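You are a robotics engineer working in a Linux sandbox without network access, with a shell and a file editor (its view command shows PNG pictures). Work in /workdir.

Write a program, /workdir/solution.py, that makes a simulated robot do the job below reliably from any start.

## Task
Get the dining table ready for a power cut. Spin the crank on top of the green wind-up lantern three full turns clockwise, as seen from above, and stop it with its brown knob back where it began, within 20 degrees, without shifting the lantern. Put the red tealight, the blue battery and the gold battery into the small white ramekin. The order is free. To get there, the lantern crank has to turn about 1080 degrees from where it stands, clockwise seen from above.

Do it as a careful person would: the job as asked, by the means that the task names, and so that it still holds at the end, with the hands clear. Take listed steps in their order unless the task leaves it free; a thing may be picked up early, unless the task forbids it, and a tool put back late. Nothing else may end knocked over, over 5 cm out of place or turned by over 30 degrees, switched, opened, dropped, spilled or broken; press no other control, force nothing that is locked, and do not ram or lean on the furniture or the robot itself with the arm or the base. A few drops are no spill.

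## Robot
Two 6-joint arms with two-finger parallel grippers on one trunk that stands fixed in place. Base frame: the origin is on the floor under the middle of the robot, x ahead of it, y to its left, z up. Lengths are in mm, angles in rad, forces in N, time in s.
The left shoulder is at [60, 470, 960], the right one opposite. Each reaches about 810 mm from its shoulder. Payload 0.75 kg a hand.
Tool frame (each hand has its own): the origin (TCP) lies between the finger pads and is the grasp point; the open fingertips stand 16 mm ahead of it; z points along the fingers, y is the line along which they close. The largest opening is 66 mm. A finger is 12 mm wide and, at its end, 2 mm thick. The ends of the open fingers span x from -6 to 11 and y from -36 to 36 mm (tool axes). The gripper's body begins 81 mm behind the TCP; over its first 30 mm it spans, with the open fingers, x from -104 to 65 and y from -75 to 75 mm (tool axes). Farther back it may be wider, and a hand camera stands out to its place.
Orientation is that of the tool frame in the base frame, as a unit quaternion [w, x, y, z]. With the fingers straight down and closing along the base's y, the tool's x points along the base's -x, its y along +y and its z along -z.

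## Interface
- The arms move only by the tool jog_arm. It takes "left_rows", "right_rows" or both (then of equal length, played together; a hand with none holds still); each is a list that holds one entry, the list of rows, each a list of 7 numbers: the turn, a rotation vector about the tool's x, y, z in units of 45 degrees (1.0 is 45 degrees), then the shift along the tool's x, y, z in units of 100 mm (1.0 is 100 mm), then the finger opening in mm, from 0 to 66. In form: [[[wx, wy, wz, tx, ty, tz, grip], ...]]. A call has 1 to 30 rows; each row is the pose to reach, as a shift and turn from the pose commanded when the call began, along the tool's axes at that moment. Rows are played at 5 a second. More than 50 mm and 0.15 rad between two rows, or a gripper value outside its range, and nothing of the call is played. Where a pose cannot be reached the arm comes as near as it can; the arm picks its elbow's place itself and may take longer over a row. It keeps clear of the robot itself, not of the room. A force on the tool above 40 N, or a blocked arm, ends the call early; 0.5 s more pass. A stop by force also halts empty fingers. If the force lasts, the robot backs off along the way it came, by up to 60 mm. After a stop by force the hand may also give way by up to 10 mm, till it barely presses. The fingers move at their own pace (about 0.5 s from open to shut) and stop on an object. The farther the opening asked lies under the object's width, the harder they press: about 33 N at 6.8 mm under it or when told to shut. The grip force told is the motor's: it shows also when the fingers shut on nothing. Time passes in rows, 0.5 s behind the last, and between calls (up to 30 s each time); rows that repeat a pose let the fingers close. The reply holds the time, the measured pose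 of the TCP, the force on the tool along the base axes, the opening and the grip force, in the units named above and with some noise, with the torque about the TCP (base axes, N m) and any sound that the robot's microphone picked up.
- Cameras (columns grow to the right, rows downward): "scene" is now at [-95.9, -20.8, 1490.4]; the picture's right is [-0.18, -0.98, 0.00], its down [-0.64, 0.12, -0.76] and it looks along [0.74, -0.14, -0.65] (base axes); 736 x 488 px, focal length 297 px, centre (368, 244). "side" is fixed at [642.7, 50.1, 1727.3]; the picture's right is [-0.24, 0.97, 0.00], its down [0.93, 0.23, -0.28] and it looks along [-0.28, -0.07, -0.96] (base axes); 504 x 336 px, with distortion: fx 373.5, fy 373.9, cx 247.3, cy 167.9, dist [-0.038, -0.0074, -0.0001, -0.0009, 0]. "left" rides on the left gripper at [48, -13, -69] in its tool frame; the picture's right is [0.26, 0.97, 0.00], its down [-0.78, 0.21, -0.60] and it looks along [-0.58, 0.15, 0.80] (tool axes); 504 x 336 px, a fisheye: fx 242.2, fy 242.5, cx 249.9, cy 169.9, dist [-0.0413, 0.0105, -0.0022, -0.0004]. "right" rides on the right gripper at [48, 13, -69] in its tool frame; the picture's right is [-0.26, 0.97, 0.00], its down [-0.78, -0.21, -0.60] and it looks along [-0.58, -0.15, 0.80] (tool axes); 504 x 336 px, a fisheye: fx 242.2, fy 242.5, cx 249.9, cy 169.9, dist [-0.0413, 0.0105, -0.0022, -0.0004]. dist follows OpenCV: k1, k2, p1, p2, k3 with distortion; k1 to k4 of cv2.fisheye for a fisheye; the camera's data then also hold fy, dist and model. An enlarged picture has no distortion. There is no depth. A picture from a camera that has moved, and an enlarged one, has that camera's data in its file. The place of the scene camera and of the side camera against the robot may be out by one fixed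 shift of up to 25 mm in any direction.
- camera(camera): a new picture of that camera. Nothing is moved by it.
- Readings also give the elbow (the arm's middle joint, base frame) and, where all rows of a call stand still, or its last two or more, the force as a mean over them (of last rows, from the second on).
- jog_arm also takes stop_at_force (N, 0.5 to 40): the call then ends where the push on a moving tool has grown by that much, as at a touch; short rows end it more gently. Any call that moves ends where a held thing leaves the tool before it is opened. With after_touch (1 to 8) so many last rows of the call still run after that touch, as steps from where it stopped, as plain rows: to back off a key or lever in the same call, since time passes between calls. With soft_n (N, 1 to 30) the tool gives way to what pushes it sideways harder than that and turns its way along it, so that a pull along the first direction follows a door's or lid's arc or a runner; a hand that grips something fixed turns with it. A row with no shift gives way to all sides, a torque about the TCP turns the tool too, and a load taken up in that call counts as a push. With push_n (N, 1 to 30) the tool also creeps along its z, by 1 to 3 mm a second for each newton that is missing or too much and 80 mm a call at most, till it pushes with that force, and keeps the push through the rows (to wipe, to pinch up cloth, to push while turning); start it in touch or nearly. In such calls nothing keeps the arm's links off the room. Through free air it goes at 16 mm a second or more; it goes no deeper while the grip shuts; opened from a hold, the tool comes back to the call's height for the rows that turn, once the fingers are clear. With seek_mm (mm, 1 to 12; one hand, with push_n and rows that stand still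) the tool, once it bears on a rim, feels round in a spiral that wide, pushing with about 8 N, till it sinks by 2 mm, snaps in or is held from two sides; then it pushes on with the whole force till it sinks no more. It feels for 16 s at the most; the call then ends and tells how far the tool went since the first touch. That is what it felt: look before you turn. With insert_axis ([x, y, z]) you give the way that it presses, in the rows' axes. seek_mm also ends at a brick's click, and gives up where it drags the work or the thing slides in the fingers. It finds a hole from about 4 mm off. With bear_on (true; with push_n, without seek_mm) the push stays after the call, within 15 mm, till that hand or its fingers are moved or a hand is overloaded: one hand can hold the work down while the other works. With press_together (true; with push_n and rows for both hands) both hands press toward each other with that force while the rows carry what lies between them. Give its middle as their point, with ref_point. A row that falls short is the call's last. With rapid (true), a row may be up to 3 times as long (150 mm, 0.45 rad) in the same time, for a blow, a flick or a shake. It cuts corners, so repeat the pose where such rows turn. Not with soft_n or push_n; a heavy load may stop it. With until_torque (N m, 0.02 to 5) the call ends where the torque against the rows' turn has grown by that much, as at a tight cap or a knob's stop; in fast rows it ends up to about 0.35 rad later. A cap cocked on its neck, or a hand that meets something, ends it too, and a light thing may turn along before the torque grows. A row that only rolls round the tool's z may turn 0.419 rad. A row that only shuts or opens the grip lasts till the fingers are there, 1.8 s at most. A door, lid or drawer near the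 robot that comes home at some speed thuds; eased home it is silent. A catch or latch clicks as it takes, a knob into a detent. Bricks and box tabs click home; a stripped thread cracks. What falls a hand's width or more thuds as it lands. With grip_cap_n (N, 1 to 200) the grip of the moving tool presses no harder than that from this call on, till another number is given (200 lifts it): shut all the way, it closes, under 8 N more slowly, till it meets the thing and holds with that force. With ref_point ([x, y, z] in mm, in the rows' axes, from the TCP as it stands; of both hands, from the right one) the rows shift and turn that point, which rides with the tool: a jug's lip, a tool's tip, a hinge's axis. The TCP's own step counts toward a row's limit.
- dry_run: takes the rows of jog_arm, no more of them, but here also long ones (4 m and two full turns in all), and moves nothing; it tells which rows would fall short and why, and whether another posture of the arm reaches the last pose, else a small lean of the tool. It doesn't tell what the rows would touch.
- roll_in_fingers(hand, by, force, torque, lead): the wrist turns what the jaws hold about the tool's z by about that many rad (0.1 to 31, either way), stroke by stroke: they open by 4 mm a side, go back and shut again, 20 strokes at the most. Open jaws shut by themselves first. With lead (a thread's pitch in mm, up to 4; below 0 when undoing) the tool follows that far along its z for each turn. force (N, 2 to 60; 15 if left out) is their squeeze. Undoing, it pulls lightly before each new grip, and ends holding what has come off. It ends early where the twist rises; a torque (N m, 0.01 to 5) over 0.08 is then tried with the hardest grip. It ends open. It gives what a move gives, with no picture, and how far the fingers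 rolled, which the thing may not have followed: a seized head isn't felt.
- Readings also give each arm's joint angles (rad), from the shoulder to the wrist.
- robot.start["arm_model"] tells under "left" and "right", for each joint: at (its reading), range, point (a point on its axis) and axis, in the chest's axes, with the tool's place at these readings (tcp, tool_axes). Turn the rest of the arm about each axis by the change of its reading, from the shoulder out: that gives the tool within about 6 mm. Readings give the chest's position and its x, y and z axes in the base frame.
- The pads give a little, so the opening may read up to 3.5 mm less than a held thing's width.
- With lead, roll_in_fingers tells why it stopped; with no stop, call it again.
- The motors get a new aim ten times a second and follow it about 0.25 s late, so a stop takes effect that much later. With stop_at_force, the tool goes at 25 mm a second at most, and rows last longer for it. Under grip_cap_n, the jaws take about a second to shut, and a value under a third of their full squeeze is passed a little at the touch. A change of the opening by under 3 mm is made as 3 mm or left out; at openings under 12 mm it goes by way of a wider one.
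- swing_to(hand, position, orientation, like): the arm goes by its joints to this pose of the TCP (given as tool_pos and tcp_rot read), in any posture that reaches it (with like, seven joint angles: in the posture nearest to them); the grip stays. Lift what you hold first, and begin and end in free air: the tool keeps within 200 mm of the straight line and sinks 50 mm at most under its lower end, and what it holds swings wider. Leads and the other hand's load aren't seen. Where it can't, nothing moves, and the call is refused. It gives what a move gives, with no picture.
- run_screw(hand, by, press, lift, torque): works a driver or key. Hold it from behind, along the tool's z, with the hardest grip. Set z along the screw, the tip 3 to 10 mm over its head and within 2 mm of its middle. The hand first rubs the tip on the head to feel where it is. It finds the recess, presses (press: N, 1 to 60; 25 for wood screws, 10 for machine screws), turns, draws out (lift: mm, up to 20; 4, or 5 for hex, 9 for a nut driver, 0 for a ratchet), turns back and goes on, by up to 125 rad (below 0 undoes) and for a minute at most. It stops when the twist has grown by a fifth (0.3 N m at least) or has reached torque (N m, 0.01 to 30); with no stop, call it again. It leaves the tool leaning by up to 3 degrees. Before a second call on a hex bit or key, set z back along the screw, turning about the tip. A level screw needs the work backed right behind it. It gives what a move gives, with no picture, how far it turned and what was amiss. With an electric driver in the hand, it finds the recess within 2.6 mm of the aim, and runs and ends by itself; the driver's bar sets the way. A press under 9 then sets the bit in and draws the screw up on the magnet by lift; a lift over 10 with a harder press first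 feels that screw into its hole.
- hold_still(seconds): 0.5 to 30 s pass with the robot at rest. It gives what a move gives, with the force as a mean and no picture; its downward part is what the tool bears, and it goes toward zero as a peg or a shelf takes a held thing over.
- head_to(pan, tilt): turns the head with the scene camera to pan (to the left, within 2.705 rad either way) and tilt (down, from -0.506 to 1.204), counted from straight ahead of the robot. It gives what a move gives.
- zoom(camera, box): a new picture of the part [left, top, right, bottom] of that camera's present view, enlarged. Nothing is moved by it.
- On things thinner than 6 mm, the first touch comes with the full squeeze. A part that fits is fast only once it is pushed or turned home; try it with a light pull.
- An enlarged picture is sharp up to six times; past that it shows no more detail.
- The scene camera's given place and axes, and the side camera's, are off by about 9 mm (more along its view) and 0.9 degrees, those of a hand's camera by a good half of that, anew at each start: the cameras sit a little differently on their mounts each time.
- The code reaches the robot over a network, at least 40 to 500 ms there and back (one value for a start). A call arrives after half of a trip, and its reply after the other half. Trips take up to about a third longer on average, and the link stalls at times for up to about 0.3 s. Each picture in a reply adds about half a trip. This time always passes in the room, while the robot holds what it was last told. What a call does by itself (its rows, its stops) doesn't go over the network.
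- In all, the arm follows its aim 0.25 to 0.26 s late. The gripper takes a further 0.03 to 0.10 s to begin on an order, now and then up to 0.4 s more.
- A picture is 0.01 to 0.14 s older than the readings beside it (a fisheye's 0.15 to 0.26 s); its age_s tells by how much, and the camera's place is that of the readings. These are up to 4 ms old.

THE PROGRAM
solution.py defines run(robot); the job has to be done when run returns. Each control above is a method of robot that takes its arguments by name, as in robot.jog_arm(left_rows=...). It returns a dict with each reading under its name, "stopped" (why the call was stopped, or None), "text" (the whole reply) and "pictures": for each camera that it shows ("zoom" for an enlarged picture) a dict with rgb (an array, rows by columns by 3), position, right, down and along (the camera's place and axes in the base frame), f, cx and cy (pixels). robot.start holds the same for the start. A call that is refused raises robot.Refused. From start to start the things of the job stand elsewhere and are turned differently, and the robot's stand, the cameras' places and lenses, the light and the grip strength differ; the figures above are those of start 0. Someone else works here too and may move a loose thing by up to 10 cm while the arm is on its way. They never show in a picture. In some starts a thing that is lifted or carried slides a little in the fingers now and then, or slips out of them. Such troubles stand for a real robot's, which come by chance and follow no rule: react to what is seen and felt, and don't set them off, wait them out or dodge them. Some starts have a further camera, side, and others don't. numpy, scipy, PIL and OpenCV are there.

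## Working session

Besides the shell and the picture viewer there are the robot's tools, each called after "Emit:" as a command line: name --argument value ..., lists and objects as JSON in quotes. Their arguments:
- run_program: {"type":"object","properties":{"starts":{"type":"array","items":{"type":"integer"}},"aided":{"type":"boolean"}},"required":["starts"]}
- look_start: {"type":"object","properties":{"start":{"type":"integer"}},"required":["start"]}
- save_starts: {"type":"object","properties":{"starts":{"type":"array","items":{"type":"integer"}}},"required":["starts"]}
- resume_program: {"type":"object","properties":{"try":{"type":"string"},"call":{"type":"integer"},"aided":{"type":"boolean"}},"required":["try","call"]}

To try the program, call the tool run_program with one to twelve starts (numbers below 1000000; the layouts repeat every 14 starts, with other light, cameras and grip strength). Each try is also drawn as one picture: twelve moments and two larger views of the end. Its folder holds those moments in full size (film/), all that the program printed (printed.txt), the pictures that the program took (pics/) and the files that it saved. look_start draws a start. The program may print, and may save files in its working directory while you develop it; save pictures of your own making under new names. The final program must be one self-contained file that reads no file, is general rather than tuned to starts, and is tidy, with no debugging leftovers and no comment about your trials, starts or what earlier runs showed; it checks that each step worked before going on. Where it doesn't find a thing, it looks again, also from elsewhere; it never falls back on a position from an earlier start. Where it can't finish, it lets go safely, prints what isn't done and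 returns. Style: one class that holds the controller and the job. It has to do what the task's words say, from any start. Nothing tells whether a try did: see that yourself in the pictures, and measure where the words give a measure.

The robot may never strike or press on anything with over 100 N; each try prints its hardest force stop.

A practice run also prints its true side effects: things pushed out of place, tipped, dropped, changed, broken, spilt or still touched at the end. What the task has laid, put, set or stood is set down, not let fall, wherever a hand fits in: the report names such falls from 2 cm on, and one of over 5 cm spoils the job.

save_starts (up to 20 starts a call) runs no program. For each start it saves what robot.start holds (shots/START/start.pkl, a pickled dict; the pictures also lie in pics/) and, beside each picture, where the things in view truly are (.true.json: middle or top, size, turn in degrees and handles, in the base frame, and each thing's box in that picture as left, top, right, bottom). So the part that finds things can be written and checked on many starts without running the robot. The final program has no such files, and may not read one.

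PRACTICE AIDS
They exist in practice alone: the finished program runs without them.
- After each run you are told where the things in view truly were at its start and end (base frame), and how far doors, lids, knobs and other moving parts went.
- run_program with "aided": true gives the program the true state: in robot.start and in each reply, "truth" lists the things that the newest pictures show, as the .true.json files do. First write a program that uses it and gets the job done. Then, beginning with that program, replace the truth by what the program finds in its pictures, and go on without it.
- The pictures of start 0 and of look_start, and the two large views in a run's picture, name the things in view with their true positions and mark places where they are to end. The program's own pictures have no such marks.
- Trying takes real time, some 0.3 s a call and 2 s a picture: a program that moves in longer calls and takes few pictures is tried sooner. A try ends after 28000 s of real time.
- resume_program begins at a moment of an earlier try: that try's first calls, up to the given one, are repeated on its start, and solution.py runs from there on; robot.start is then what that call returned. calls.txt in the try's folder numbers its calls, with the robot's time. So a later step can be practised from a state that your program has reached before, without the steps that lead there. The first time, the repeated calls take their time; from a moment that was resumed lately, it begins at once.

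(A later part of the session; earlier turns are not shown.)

```bash
cd /workdir; cat > core.py <<'E'
import numpy as np, cv2, pickle, time
from scipy.spatial.transform import Rotation as Rot
from scipy.optimize import least_squares

HANDS = ("left", "right")
UP = np.array([0.0, 0.0, 1.0])

def unit(v):
    return v / np.linalg.norm(v)
def turn(axis, angle):
    return cv2.Rodrigues(np.asarray(axis, float) * angle)[0]
def rot_z(a):
    c, s = np.cos(a), np.sin(a)
    return np.array([[c, -s, 0], [s, c, 0], [0, 0, 1.0]])
def rot_y(a):
    c, s = np.cos(a), np.sin(a)
    return np.array([[c, 0, s], [0, 1.0, 0], [-s, 0, c]])
def rotvec(R):
    return Rot.from_matrix(R).as_rotvec()
def project(pic, points):
    d = np.atleast_2d(points) - pic["position"]
    x, y, z = d @ pic["right"], d @ pic["down"], d @ pic["along"]
    scale = 1 / np.maximum(z, 1e-6)
    if pic.get("model") == "fisheye":
        r = np.hypot(x, y)
        t = np.arctan2(r, z)
        scale = t * (1 + sum(k * t ** (2 * i + 2) for i, k in enumerate(pic["dist"]))) / np.maximum(r, 1e-9)
    return np.c_[pic["cx"] + pic["f"] * x * scale, pic["cy"] + pic.get("fy", pic["f"]) * y * scale]

def box_points(xs, ys, zs):
    axes = [np.linspace(a, b, int(abs(b - a) / 19) + 2) for a, b in (xs, ys, zs)]
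    return np.stack(np.meshgrid(*axes), -1).reshape(-1, 3)

def finger_points(opening):
    out = []
    for h in (0, 4, 8, 12, 16, 20, 25, 30, 35, 40, 46, 52, 62, 72, 85):
        lo, hi = max(-3 - 0.38 * h, -31), min(8.5 + 0.18 * h + 0.7 * max(h - 55, 0), 31)
        for x in (lo, (lo + hi) / 2, hi):
            for y in (opening / 2 + 0.13 * h, opening / 2 + 1.5 + min(0.46 * h, 25)):
                out += [(x, y, 16 - h), (x, -y, 16 - h)]
    return np.array(out)

BODY = np.vstack([box_points((-38, 32), (-75, 75), (-78, -104)), box_points((38, 65), (-26, 26), (-69, -97)),
                  box_points((-62, -110), (-22, 22), (-95, -145)), box_points((-32, 32), (-32, 32), (-110, -230))])

class Ctl:
    def __init__(self, robot):
        self.robot, self.now = robot, robot.start
        model = robot.start["arm_model"]
        self.shoulder = {h: np.add(model[h]["point"][1], robot.start["chest position"]) for h in HANDS}
        m = model["right"]; pts = np.array(m["point"] + [m["tcp"]])
        self.links = np.linalg.norm(np.diff(pts[[1, 3, 5, 7]], axis=0), axis=1)
        self.aim, self.grip = {}, {h: 66.0 for h in HANDS}
        self.way = {h: np.zeros(6, int) for h in HANDS}
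        self.lag = {h: np.array([[-2.5, 5, -1, -3.5, -2, -4], [2.5, -2, 15, 3.5, 6, 4]]) / 1000 for h in HANDS}
        self.obstacles = []; self.table = 760.
        for h in HANDS:
            p, R = self.pose(h); x, y, z, w = Rot.from_matrix(R).as_quat()
            self.now = robot.swing_to(hand=h, position=p.tolist(), orientation=[w, x, y, z], like=self.now[h + "_joint angles"])
            self.aim[h] = (p, R)

    def pose(self, hand):
        w, x, y, z = self.now[hand + "_tcp_rot"]
        return np.array(self.now[hand + "_tool_pos"], float), Rot.from_quat([x, y, z, w]).as_matrix()

    def joints(self, hand, p, R, reach=604.0):
        upper, fore, tool = self.links
        w = p - tool * R[:, 2] - self.shoulder[hand]
        d = np.linalg.norm(w)
        if not 200 < d < reach:
            return None
        line = np.arctan2(np.hypot(w[0], w[1]), w[2])
        a = line - np.arccos((upper ** 2 + d ** 2 - fore ** 2) / (2 * upper * d))
        b = line + np.arccos((fore ** 2 + d ** 2 - upper ** 2) / (2 * fore * d))
        az = np.arctan2(w[1], w[0])
        M = (rot_z(az) @ rot_y(b)).T @ R
        return np.array([az, a, b - a, np.arctan2(M[1, 2], M[0, 2]), np.arccos(np.clip(M[2, 2], -1, 1)),
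                         np.arctan2(M[2, 1], -M[2, 0])])

    def tool_at(self, hand, q):
        upper, fore, tool = self.links
        A = rot_z(q[0]) @ rot_y(q[1]); B = A @ rot_y(q[2]); R = B @ rot_z(q[3]) @ rot_y(q[4]) @ rot_z(q[5])
        return self.shoulder[hand] + upper * A[:, 2] + fore * B[:, 2] + tool * R[:, 2], R

    def posture(self, hand):
        return self.joints(hand, *self.pose(hand), reach=sum(self.links[:2]))

    def usable(self, q):
        return q is not None and 0.17 < q[4] < 2.1 and max(abs(q[3]), abs(q[5])) < 2.95

    def expected_lag(self, hand, q):
        way = self.way[hand]
        lag = self.lag[hand][way, range(6)]
        lag[1] += way[1] * 1e-4 * (self.links[0] * np.sin(q[1]) + self.links[1] * np.sin(q[1] + q[2]))
        return lag

    def follow(self, hand, path, grip=None, learn=True, **options):
        if grip is not None: self.grip[hand] = float(grip)
        start = mark = self.posture(hand)
        poses = [self.aim[hand]]
        for q in path:
            moved = np.abs(q - mark) > (0.0008, 0.0008, 0.0015, 0.004, 0.003, 0.004)
            self.way[hand] = np.where(moved, q < mark, self.way[hand]).astype(int)
            mark = np.where(moved, q, mark)
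            p, R = self.tool_at(hand, q - self.expected_lag(hand, q))
            p0, R0 = poses[-1]; w = rotvec(R0.T @ R)
            n = int(max(np.linalg.norm(p - p0) / 48, np.linalg.norm(w) / 0.145)) + 1
            poses += [(p0 + (p - p0) * k / n, R0 @ turn(w, k / n)) for k in range(1, n + 1)]
        for i in range(1, len(poses), 30):
            p0, R0 = self.aim[hand]; part = poses[i:i + 30]
            rows = [[*(rotvec(R0.T @ R) / (np.pi / 4)).tolist(), *(R0.T @ (p - p0) / 100).tolist(), self.grip[hand]] for p, R in part]
            self.now = self.robot.jog_arm(**{hand + "_rows": [rows]}, **options)
            self.aim[hand] = part[-1]
            if self.now["stopped"] or "out of reach" in self.now["text"]:
                print('STOP', self.now["stopped"], [l for l in self.now['text'].split('\n') if 'reach' in l])
                self.aim[hand] = self.pose(hand)
                return False
        if learn:
            miss = np.clip(self.posture(hand) - path[-1], -0.006, 0.006)
            self.lag[hand][self.way[hand], range(6)] += 0.5 * miss * (mark != start)
        return True

    def straight(self, hand, p, R=None, step=12.0):
        p0, R0 = self.pose(hand); R = R0 if R is None else R
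        w = rotvec(R0.T @ R)
        n = int(max(np.linalg.norm(p - p0) / step, np.linalg.norm(w) / 0.08)) + 1
        return [self.joints(hand, p0 + (p - p0) * k / n, R0 @ turn(w, k / n)) for k in range(1, n + 1)]

    def move(self, hand, p, R=None, step=12.0, within=None, **options):
        R = self.pose(hand)[1] if R is None else R
        for _ in range(5):
            if not self.follow(hand, self.straight(hand, p, R, step), **options): return False
            if within is None or np.linalg.norm(self.pose(hand)[0] - p) < within: break
        return True

    def clearance(self, p, R, opening, obstacles=None):
        pts = p + np.vstack([finger_points(opening), BODY]) @ R.T
        gap = 1e3
        for (x, y), radius, top in (self.obstacles if obstacles is None else obstacles):
            out, over = np.hypot(pts[:, 0] - x, pts[:, 1] - y) - radius, pts[:, 2] - top
            gap = min(gap, (np.hypot(np.maximum(out, 0), np.maximum(over, 0)) + np.minimum(np.maximum(out, over), 0)).min())
        return gap

    def sweep(self, hand, a, b):
        n = int(np.abs((b - a) / (0.06, 0.06, 0.08, 0.13, 0.13, 0.13)).max()) + 1
        return [a + (b - a) * k / n for k in range(1, n + 1)]

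    def travel(self, hand, p, R):
        a, b = self.posture(hand), self.joints(hand, p, R)
        def lifted(q, by):
            return q - (0, by, 0, 0, 0, 0)
        best = None
        for by in (0, 0.1, 0.2, 0.3, 0.45, 0.6):
            stops = [a, lifted(a, by), lifted(b, by), b] if by else [a, b]
            path = [q for u, v in zip(stops, stops[1:]) for q in self.sweep(hand, u, v)]
            gaps = [self.clearance(*self.tool_at(hand, q), self.grip[hand], self.obstacles + [((0, 0), 1e4, self.table)]) for q in [a] + path]
            short = min(gaps) - min(gaps[0] - 3, gaps[-1] - 3, 45)
            if best is None or short > best[0]: best = short, path
            if short >= 0: break
        return self.follow(hand, best[1])

    def park(self, hand):
        side = 1 if hand == "left" else -1
        return self.travel(hand, self.shoulder[hand] + (260, -side * 60, 110), rot_z(-side * 0.23) @ rot_y(np.pi))

    def grasp_frames(self, yaws, pitches, rolls):
        for yaw in yaws:
            for pitch in np.radians(pitches):
                for roll in np.radians(rolls):
                    yield rot_z(yaw) @ turn((1, 0, 0), roll) @ rot_y(np.pi - pitch), pitch, roll

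    def plan_grasp(self, hand, centre, yaw, opening):
        best = None
        yaws = np.radians(range(0, 360, 10)) if yaw is None else (yaw, yaw + np.pi)
        rolls = (-8, 0, 8) if yaw is None else range(-28, 29, 4)
        for R, pitch, roll in self.grasp_frames(yaws, range(-40, 41, 5), rolls):
            qs = [self.joints(hand, centre - R[:, 2] * s, R, 588) for s in (9, 90)]
            if not all(map(self.usable, qs)): continue
            gap = min(self.clearance(centre - R[:, 2] * s, R, opening) for s in (9, 50, 90))
            cost = 30 * pitch ** 2 + 80 * roll ** 2 + 0.3 * qs[0][5] ** 2 + 0.02 * max(25 - gap, 0) ** 2 + 0.15 * max(np.linalg.norm(centre - R[:, 2] * 209 - self.shoulder[hand]) - 570, 0)
            if best is None or cost < best[0]: best = cost, R, gap, np.degrees([pitch, roll]), qs[0]
        return best

    def crank_frame(self, hand, axis, tilt):
        d = axis - self.shoulder[hand]
        side = 1 if hand == "left" else -1
        return rot_z(np.arctan2(d[1], d[0]) + side * 0.27) @ rot_y(np.pi - tilt) @ rot_z(np.pi)
E
cat > exp6.py <<'E'
def run(robot):
    np.set_printoptions(precision=1,suppress=True,linewidth=170)
    c=Ctl(robot); log=[]
    def keep(tag,r,**kw):
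        log.append(dict(tag=tag,pic=list(r['pictures'].values())[0],now={k:v for k,v in c.now.items() if k not in('pictures','truth','text')},truth=r['truth'],**kw)); return log[-1]['pic']
    for h in HANDS: c.park(h)
    c.now=robot.head_to(pan=0.,tilt=0.85)
    r=robot.camera(camera='scene'); pic=keep('scene',r); T=[t for t in r['truth'] if 'centre' in t]
    lan=[t for t in T if t['name']=='wind-up lantern'][0]; ram=[t for t in T if t['name']=='ramekin'][0]; crank=[t for t in T if t['name']=='lantern crank'][0]
    small=[t for t in T if t['name'] in('tealight','rechargeable battery')]
    def z(tag,P,hw):
        u,v=project(pic,np.array(P,float))[0]; keep(tag,robot.zoom(camera='scene',box=[int(u-hw*1.5),int(v-hw),int(u+hw*1.5),int(v+hw)]))
    k=pic['f']/300
    z('wide',[560,0,790],95*k); z('lantern',np.add(lan['centre'],[0,0,30]),45*k); z('ramekin',ram['centre'],41*k)
    def obst(skip=None):
        c.obstacles=[(lan['centre'][:2],60,980),(ram['centre'][:2],43,805)]+[(t['centre'][:2],22,776) for t in small if t is not skip]
    def look(tag,h,box,**kw):
        keep(tag+'_z',robot.zoom(camera=h,box=box),hand=h,**kw)
    for h in HANDS:
        box=[130,20,390,220] if h=='right' else [110,20,370,220]
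        for t in small:
            C=np.array(t['centre'],float)
            if (C[1]>lan['centre'][1])!=(h=='left') or (h=='right' and t['name']=='tealight'): continue
            bat=t['name']!='tealight'; op=30 if bat else 56
            obst(t); b=c.plan_grasp(h,C,np.radians(t['yaw']) if bat else None,op); R=b[1]; print(h,t['name'][:4],C,round(b[2]),b[3],b[4])
            c.grip[h]=op
            c.travel(h,C-R[:,2]*95,R); keep('fish',robot.camera(camera=h),hand=h,thing=t)
            for s in (95,60,38):
                c.move(h,C-R[:,2]*s,R); e0=c.pose(h)[0]-(C-R[:,2]*s); t0=c.now['time_s']
                look('thing',h,box,thing=t,s=s); print('   err',e0,end='')
            print()
            c.move(h,C-R[:,2]*95,R)
        obst(); C=np.array(ram['centre'],float)+[0,0,22]
        c.obstacles.pop(1); b=c.plan_grasp(h,C,None,30); obst(); R=b[1]
        c.grip[h]=14; c.travel(h,C-R[:,2]*85,R); look('ramekin',h,[90,0,410,230],thing=ram,s=85)
        c.move(h,C-R[:,2]*45,R,grip=14 if h=='right' else 38); look('ramekin',h,[90,0,410,230],thing=ram,s=45)
        c.move(h,C-R[:,2]*85,R); c.grip[h]=66; c.park(h)
    A=np.array(crank['pivot']); K=np.array(crank['handles'][0])+[0,0,5]
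    h=min(HANDS,key=lambda h:np.linalg.norm(A-c.shoulder[h]))
    R=c.crank_frame(h,A,np.radians(75)); c.grip[h]=56
    c.travel(h,K-R[:,2]*110,R); keep('fish',robot.camera(camera=h),hand=h,thing=crank)
    for s in (110,75,45):
        c.move(h,K-R[:,2]*s,R,within=1.2); print(h,'knob err',c.pose(h)[0]-(K-R[:,2]*s),c.posture(h))
        look('knob',h,[90,20,410,320],thing=crank,s=s)
    keep('fish',robot.camera(camera=h),hand=h,thing=crank)
    z('lantern2',np.add(lan['centre'],[0,0,60]),60*k)
    c.move(h,K-R[:,2]*110,R); c.park(h)
    pickle.dump(log,open('log.pkl','wb'))
E
cat core.py exp6.py > solution.py
```

```text
(no output)
```

Emit:
run_program --starts '[0,4]' --aided true

```text
start 0: the program crashed; ended at 9 s after 6 calls; force stops 0; side effects: none; picture: runs/008_start0/film.png
truly, at the start (base frame, mm): lantern crank middle [586.0, -107.0, 944.0], turned to 0.0 degrees (shut 0.0, open 360.0); tealight middle [647.0, 199.0, 767.0], turned 102.0 degrees; ramekin top [438.0, -85.0, 764.0], turned -135.0 degrees; rechargeable battery middle [531.0, -230.0, 767.0], turned 134.0 degrees; rechargeable battery middle [555.0, 153.0, 767.0], turned 115.0 degrees; ramekin middle [438.0, -85.0, 783.0], turned -135.0 degrees; wind-up lantern middle [608.0, -85.0, 835.0], turned -135.0 degrees
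truly, at the end (base frame, mm): lantern crank middle [586.0, -107.0, 944.0], turned to 0.0 degrees (shut 0.0, open 360.0); tealight middle [647.0, 199.0, 767.0], turned 102.0 degrees; ramekin top [438.0, -85.0, 764.0], turned -135.0 degrees; rechargeable battery middle [531.0, -230.0, 767.0], turned 134.0 degrees; rechargeable battery middle [555.0, 153.0, 767.0], turned 115.0 degrees
truly, parts that move: lantern crank turns from 0 (shut) to 360 (open) degrees: 0 at the start, 0 to 0 on the way, 0 at the end
Traceback (most recent call last):
  File "solution.py", line 196, in run
    lan=[t for t in T if t['name']=='wind-up lantern'][0]; ram=[t for t in T if t['name']=='ramekin'][0]; crank=[t for t in T if t['name']=='lantern crank'][0]
        ~~~~~~~~~~~~~~~~~~~~~~~~~~~~~~~~~~~~~~~~~~~~~~^^^
IndexError: list index out of range

start 4: the program crashed; ended at 10 s after 6 calls; force stops 0; side effects: none; picture: runs/008_start4/film.png
truly, at the start (base frame, mm): lantern crank middle [622.0, -1.0, 944.0], turned to 0.0 degrees (shut 0.0, open 360.0); tealight middle [552.0, 134.0, 767.0], turned 58.0 degrees; ramekin top [474.0, 21.0, 764.0], turned -135.0 degrees; rechargeable battery middle [538.0, -98.0, 767.0], turned -96.0 degrees; rechargeable battery middle [595.0, 263.0, 767.0], turned 80.0 degrees; ramekin middle [474.0, 21.0, 783.0], turned -135.0 degrees; wind-up lantern middle [643.0, 21.0, 835.0], turned -135.0 degrees
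truly, at the end (base frame, mm): lantern crank middle [622.0, -1.0, 944.0], turned to 0.0 degrees (shut 0.0, open 360.0); tealight middle [552.0, 134.0, 767.0], turned 58.0 degrees; ramekin top [474.0, 21.0, 764.0], turned -135.0 degrees; rechargeable battery middle [538.0, -98.0, 767.0], turned -96.0 degrees; rechargeable battery middle [595.0, 263.0, 767.0], turned 80.0 degrees
truly, parts that move: lantern crank turns from 0 (shut) to 360 (open) degrees: 0 at the start, 0 to 0 on the way, 0 at the end
Traceback (most recent call last):
  File "solution.py", line 196, in run
    lan=[t for t in T if t['name']=='wind-up lantern'][0]; ram=[t for t in T if t['name']=='ramekin'][0]; crank=[t for t in T if t['name']=='lantern crank'][0]
        ~~~~~~~~~~~~~~~~~~~~~~~~~~~~~~~~~~~~~~~~~~~~~~^^^
IndexError: list index out of range
```

```bash
cd /workdir; ls runs/008_start0/pics/*png; cat runs/008_start0/calls.txt; cp runs/008_start0/pics/006_scene.png tmp/a.png
```

```text
runs/008_start0/pics/000_left.png
runs/008_start0/pics/000_right.png
runs/008_start0/pics/000_scene.png
runs/008_start0/pics/000_side.png
runs/008_start0/pics/007_scene.png
1 0.8 s swing_to
2 1.7 s swing_to
3 5.1 s jog_arm
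4 7.9 s jog_arm
5 9.1 s head_to
6 9.2 s cameracp: cannot stat 'runs/008_start0/pics/006_scene.png': No such file or directory
```

View /workdir/tmp/a.png

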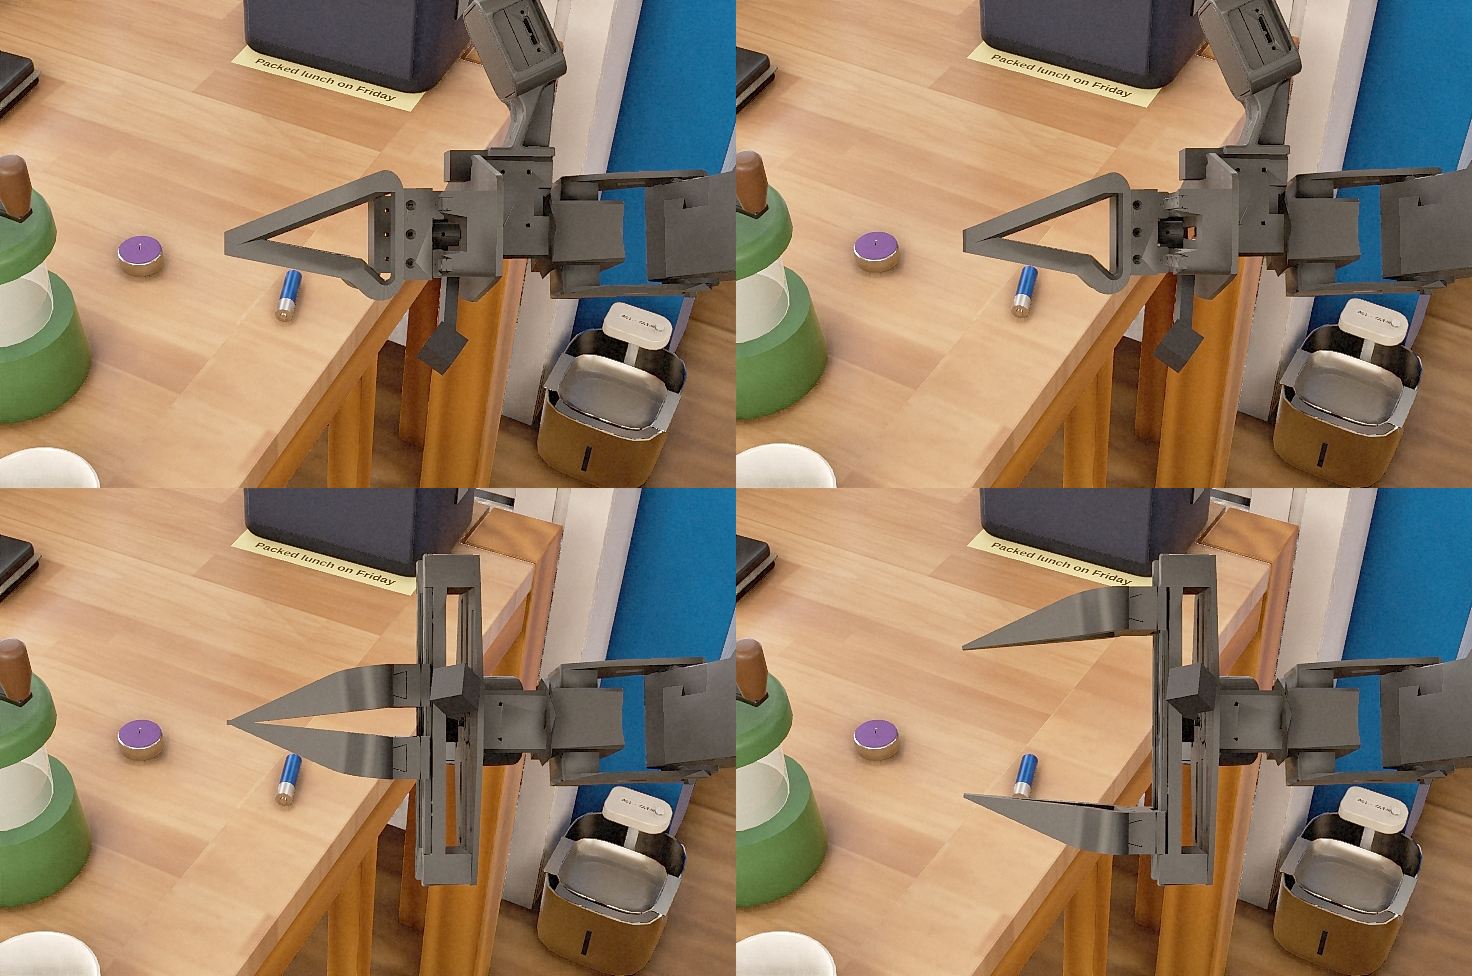

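View /workdir/runs/008_start0/pics/007_scene.png

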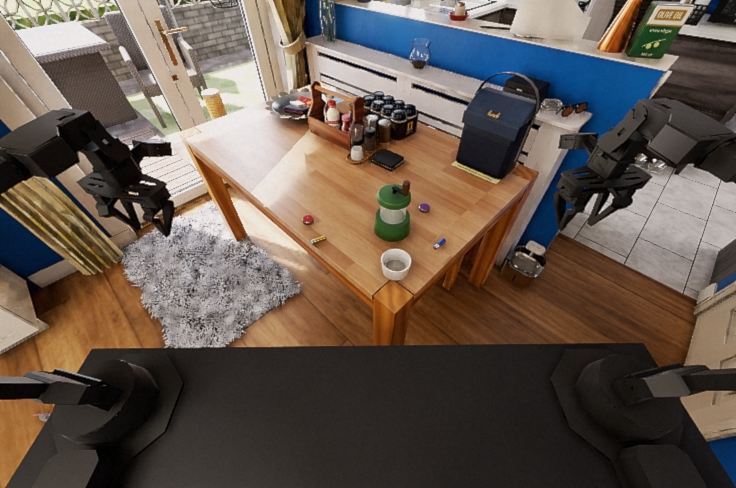

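```bash
cd /workdir; python3 - <<'E'
s=open('exp6.py').read()
s=s.replace("T=[t for t in r['truth'] if 'centre' in t]\n","T=list({(t['name'],tuple(t['centre'])):t for t in robot.start['truth']+r['truth'] if 'centre' in t}.values())\n    A=[t for t in T if t['name']=='lantern crank'][0]['pivot']; T.append(dict(name='wind-up lantern',centre=[A[0],A[1],835.])); log[-1]['T']=T\n")
open('exp6.py','w').write(s)
E
cat core.py exp6.py > solution.py
```

```text
(no output)
```

Emit:
run_program --starts '[0,4]' --aided true

```text
start 0: the program ran to its end; ended at 86 s after 64 calls; force stops 0; side effects: none; picture: runs/009_start0/film.png
truly, at the start (base frame, mm): lantern crank middle [586.0, -107.0, 944.0], turned to 0.0 degrees (shut 0.0, open 360.0); tealight middle [647.0, 199.0, 767.0], turned 102.0 degrees; ramekin top [438.0, -85.0, 764.0], turned -135.0 degrees; rechargeable battery middle [531.0, -230.0, 767.0], turned 134.0 degrees; rechargeable battery middle [555.0, 153.0, 767.0], turned 115.0 degrees; ramekin middle [438.0, -85.0, 783.0], turned -135.0 degrees; wind-up lantern middle [608.0, -85.0, 835.0], turned -135.0 degrees
truly, at the end (base frame, mm): lantern crank middle [586.0, -107.0, 944.0], turned to 0.0 degrees (shut 0.0, open 360.0); tealight middle [601.0, 131.0, 767.0], turned 94.0 degrees; ramekin top [438.0, -85.0, 764.0], turned -135.0 degrees; rechargeable battery middle [531.0, -230.0, 767.0], turned 134.0 degrees; rechargeable battery middle [555.0, 153.0, 767.0], turned 115.0 degrees
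truly, parts that move: lantern crank turns from 0 (shut) to 360 (open) degrees: 0 at the start, 0 to 0 on the way, 0 at the end; salt mill top turns from 0 (shut) to 360 (open) degrees: 0 at the start, 0 to 0 on the way, 0 at the end
left teal [647. 199. 767.] 34 [20.  0.] [-0.4  1.3  0.6  0.   0.9 -0.1]
   err [ 0.1 -0.1  0. ]   err [ 1.  -0.1  0.3]   err [0.2 0.2 0.4]
left rech [555. 153. 767.] 55 [5. 4.] [-0.6  1.2  0.7  0.   1.1  0.6]
   err [ 0.5  0.8 -0.2]   err [ 0.3 -2.3  1.7]   err [ 0.3 -0.8 -1.8]
right rech [ 531. -230.  767.] 23 [0. 0.] [ 0.5  1.   1.  -0.   1.1  1.3]
   err [ 0.3  1.  -0.3]   err [-1.   1.2 -0.4]   err [-0.9 -0.6  0.1]
right knob err [-0.4  0.9  0.1] [ 0.8  0.4  1.9 -2.3  0.6 -0.6]
right knob err [0.3 0.9 0.3] [ 0.8  0.5  1.8 -2.3  0.6 -0.6]
right knob err [ 0.9 -0.3  0.6] [ 0.7  0.6  1.6 -2.3  0.5 -0.6]

start 4: the program ran to its end; ended at 92 s after 70 calls; force stops 0; side effects: none; picture: runs/009_start4/film.png
truly, at the start (base frame, mm): lantern crank middle [622.0, -1.0, 944.0], turned to 0.0 degrees (shut 0.0, open 360.0); tealight middle [552.0, 134.0, 767.0], turned 58.0 degrees; ramekin top [474.0, 21.0, 764.0], turned -135.0 degrees; rechargeable battery middle [538.0, -98.0, 767.0], turned -96.0 degrees; rechargeable battery middle [595.0, 263.0, 767.0], turned 80.0 degrees; ramekin middle [474.0, 21.0, 783.0], turned -135.0 degrees; wind-up lantern middle [643.0, 21.0, 835.0], turned -135.0 degrees
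truly, at the end (base frame, mm): lantern crank middle [622.0, -1.0, 944.0], turned to 0.0 degrees (shut 0.0, open 360.0); tealight middle [552.0, 134.0, 767.0], turned 58.0 degrees; ramekin top [474.0, 21.0, 764.0], turned -135.0 degrees; rechargeable battery middle [538.0, -98.0, 767.0], turned -96.0 degrees; rechargeable battery middle [595.0, 263.0, 767.0], turned 80.0 degrees
truly, parts that move: lantern crank turns from 0 (shut) to 360 (open) degrees: 0 at the start, 0 to 0 on the way, 0 at the end
left teal [552. 134. 767.] 26 [ 5. -8.] [-0.6  1.2  0.7 -0.1  1.1 -0.4]
   err [ 0.1 -2.4 -0.1]   err [ 0.   1.  -1.4]   err [-0.4  0.2 -2. ]
left rech [595. 263. 767.] 86 [5. 0.] [-0.3  1.2  0.7 -0.1  1.2  1.4]
   err [0.1 1.5 0.6]   err [1.4 0.5 1. ]   err [1.  0.5 1.1]
right rech [538. -98. 767.] 28 [10. -4.] [ 0.6  1.2  0.7  0.1  1.1 -0.9]
   err [0.6 2.6 2.8]   err [0.4 1.9 1.6]   err [-0.4  0.1 -0. ]
left knob err [-0.1  0.7 -0.3] [-0.9  0.7  1.4  2.   0.6  1. ]
left knob err [ 0.4 -0.5  0.4] [-0.9  0.8  1.2  1.9  0.5  1.1]
left knob err [-0.4  0.5 -4.8] [-0.9  0.9  1.1  1.8  0.5  1.1]
```

```bash
cd /workdir; cat > tmp/show.py <<'E'
import pickle,sys,cv2,numpy as np
def sheet(ims,cols,size,out):
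    cells=[]
    for im,txt in ims:
        k=size/max(im.shape[:2]); i=cv2.resize(im[:,:,::-1],None,fx=k,fy=k,interpolation=cv2.INTER_AREA if k<1 else cv2.INTER_LINEAR); c=np.zeros((size,size,3),np.uint8); c[:i.shape[0],:i.shape[1]]=i[:size,:size]
        cv2.putText(c,txt,(3,14),0,.45,(0,255,255),1); cells.append(c)
    while len(cells)%cols: cells.append(np.zeros((size,size,3),np.uint8))
    cv2.imwrite(out,np.vstack([np.hstack(cells[i:i+cols]) for i in range(0,len(cells),cols)]))
if __name__=='__main__':
    log=pickle.load(open(f'runs/{sys.argv[1]}/log.pkl','rb'))
    sheet([(l['pic']['rgb'],f"{i} {l['tag']} {l.get('s','')} f{l['pic']['f']:.0f}") for i,l in enumerate(log) if l['tag'] not in('scene','wide','lantern','ramekin')],6,290,'tmp/a.png')
E
python3 tmp/show.py 009_start4
```

```text
(no output)
```

View /workdir/tmp/a.png

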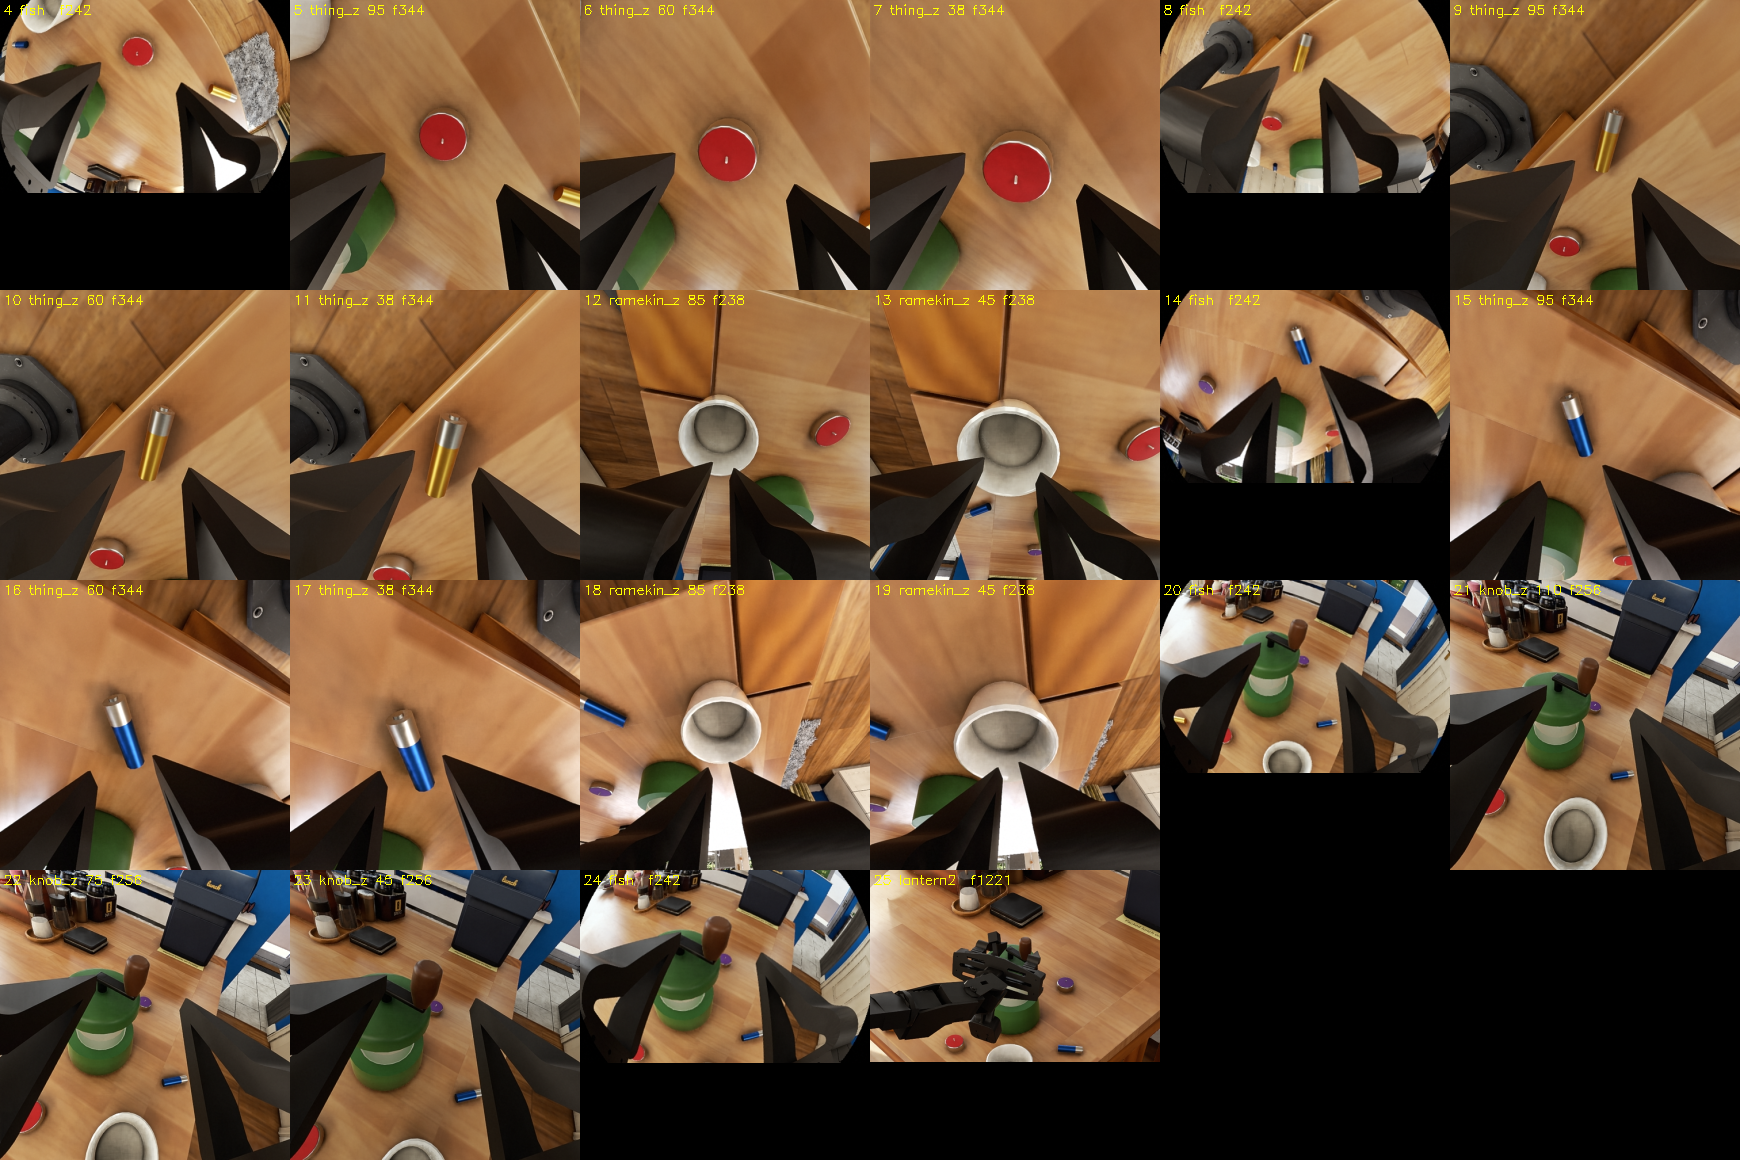

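```bash
cd /workdir; python3 - <<'E'
s=open('exp6.py').read()
s=s.replace("""    def look(tag,h,box,**kw):
""","""    def cam(h):
        p,R=c.pose(h); s=robot.start['pictures'][h]; w,x,y,z=robot.start[h+'_tcp_rot']; R0=Rot.from_quat([x,y,z,w]).as_matrix()
        d=dict(s); d['position']=p+R@R0.T@(s['position']-robot.start[h+'_tool_pos'])
        for k in('right','down','along'): d[k]=R@R0.T@s[k]
        return d
    def look(tag,h,P,rad,**kw):
        k=cam(h); u,v=project(k,P)[0]; hw=k['f']*np.arctan(rad/np.linalg.norm(P-k['position']))
        box=[int(max(u-hw,0)),int(max(v-hw,0)),int(min(u+hw,503)),int(min(v+hw,335))]
""")
s=s.replace("        box=[130,20,390,220] if h=='right' else [110,20,370,220]\n","")
s=s.replace("look('thing',h,box,thing=t,s=s); print('   err',e0,end='')\n            print()","look('thing',h,C,36+s*.2,thing=t,s=s,err=e0)\n            p,_=c.pose(h); look('tips',h,p+R[:,2]*16,op/2+14,thing=t)")
s=s.replace("look('ramekin',h,[90,0,410,230],","look('ramekin',h,C,70,")
s=s.replace("look('knob',h,[90,20,410,320],thing=crank,s=s)","look('knob',h,K,45,thing=crank,s=s)\n            look('cap',h,A+[0,0,-20.],105,thing=crank,s=s)")
s=s.replace("print(h,'knob err',c.pose(h)[0]-(K-R[:,2]*s),c.posture(h))","pass").replace("; print(h,t['name'][:4],C,round(b[2]),b[3],b[4])","; print(h[0],round(b[2]),b[3],end='; ')")
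s=s.replace("    z('lantern2',np.add(lan['centre'],[0,0,60]),60*k)\n","")
s=s.replace("keep('fish',robot.camera(camera=h),hand=h,thing=t)","pass")
open('exp6.py','w').write(s)
E
cat core.py exp6.py > solution.py
```

```text
(no output)
```

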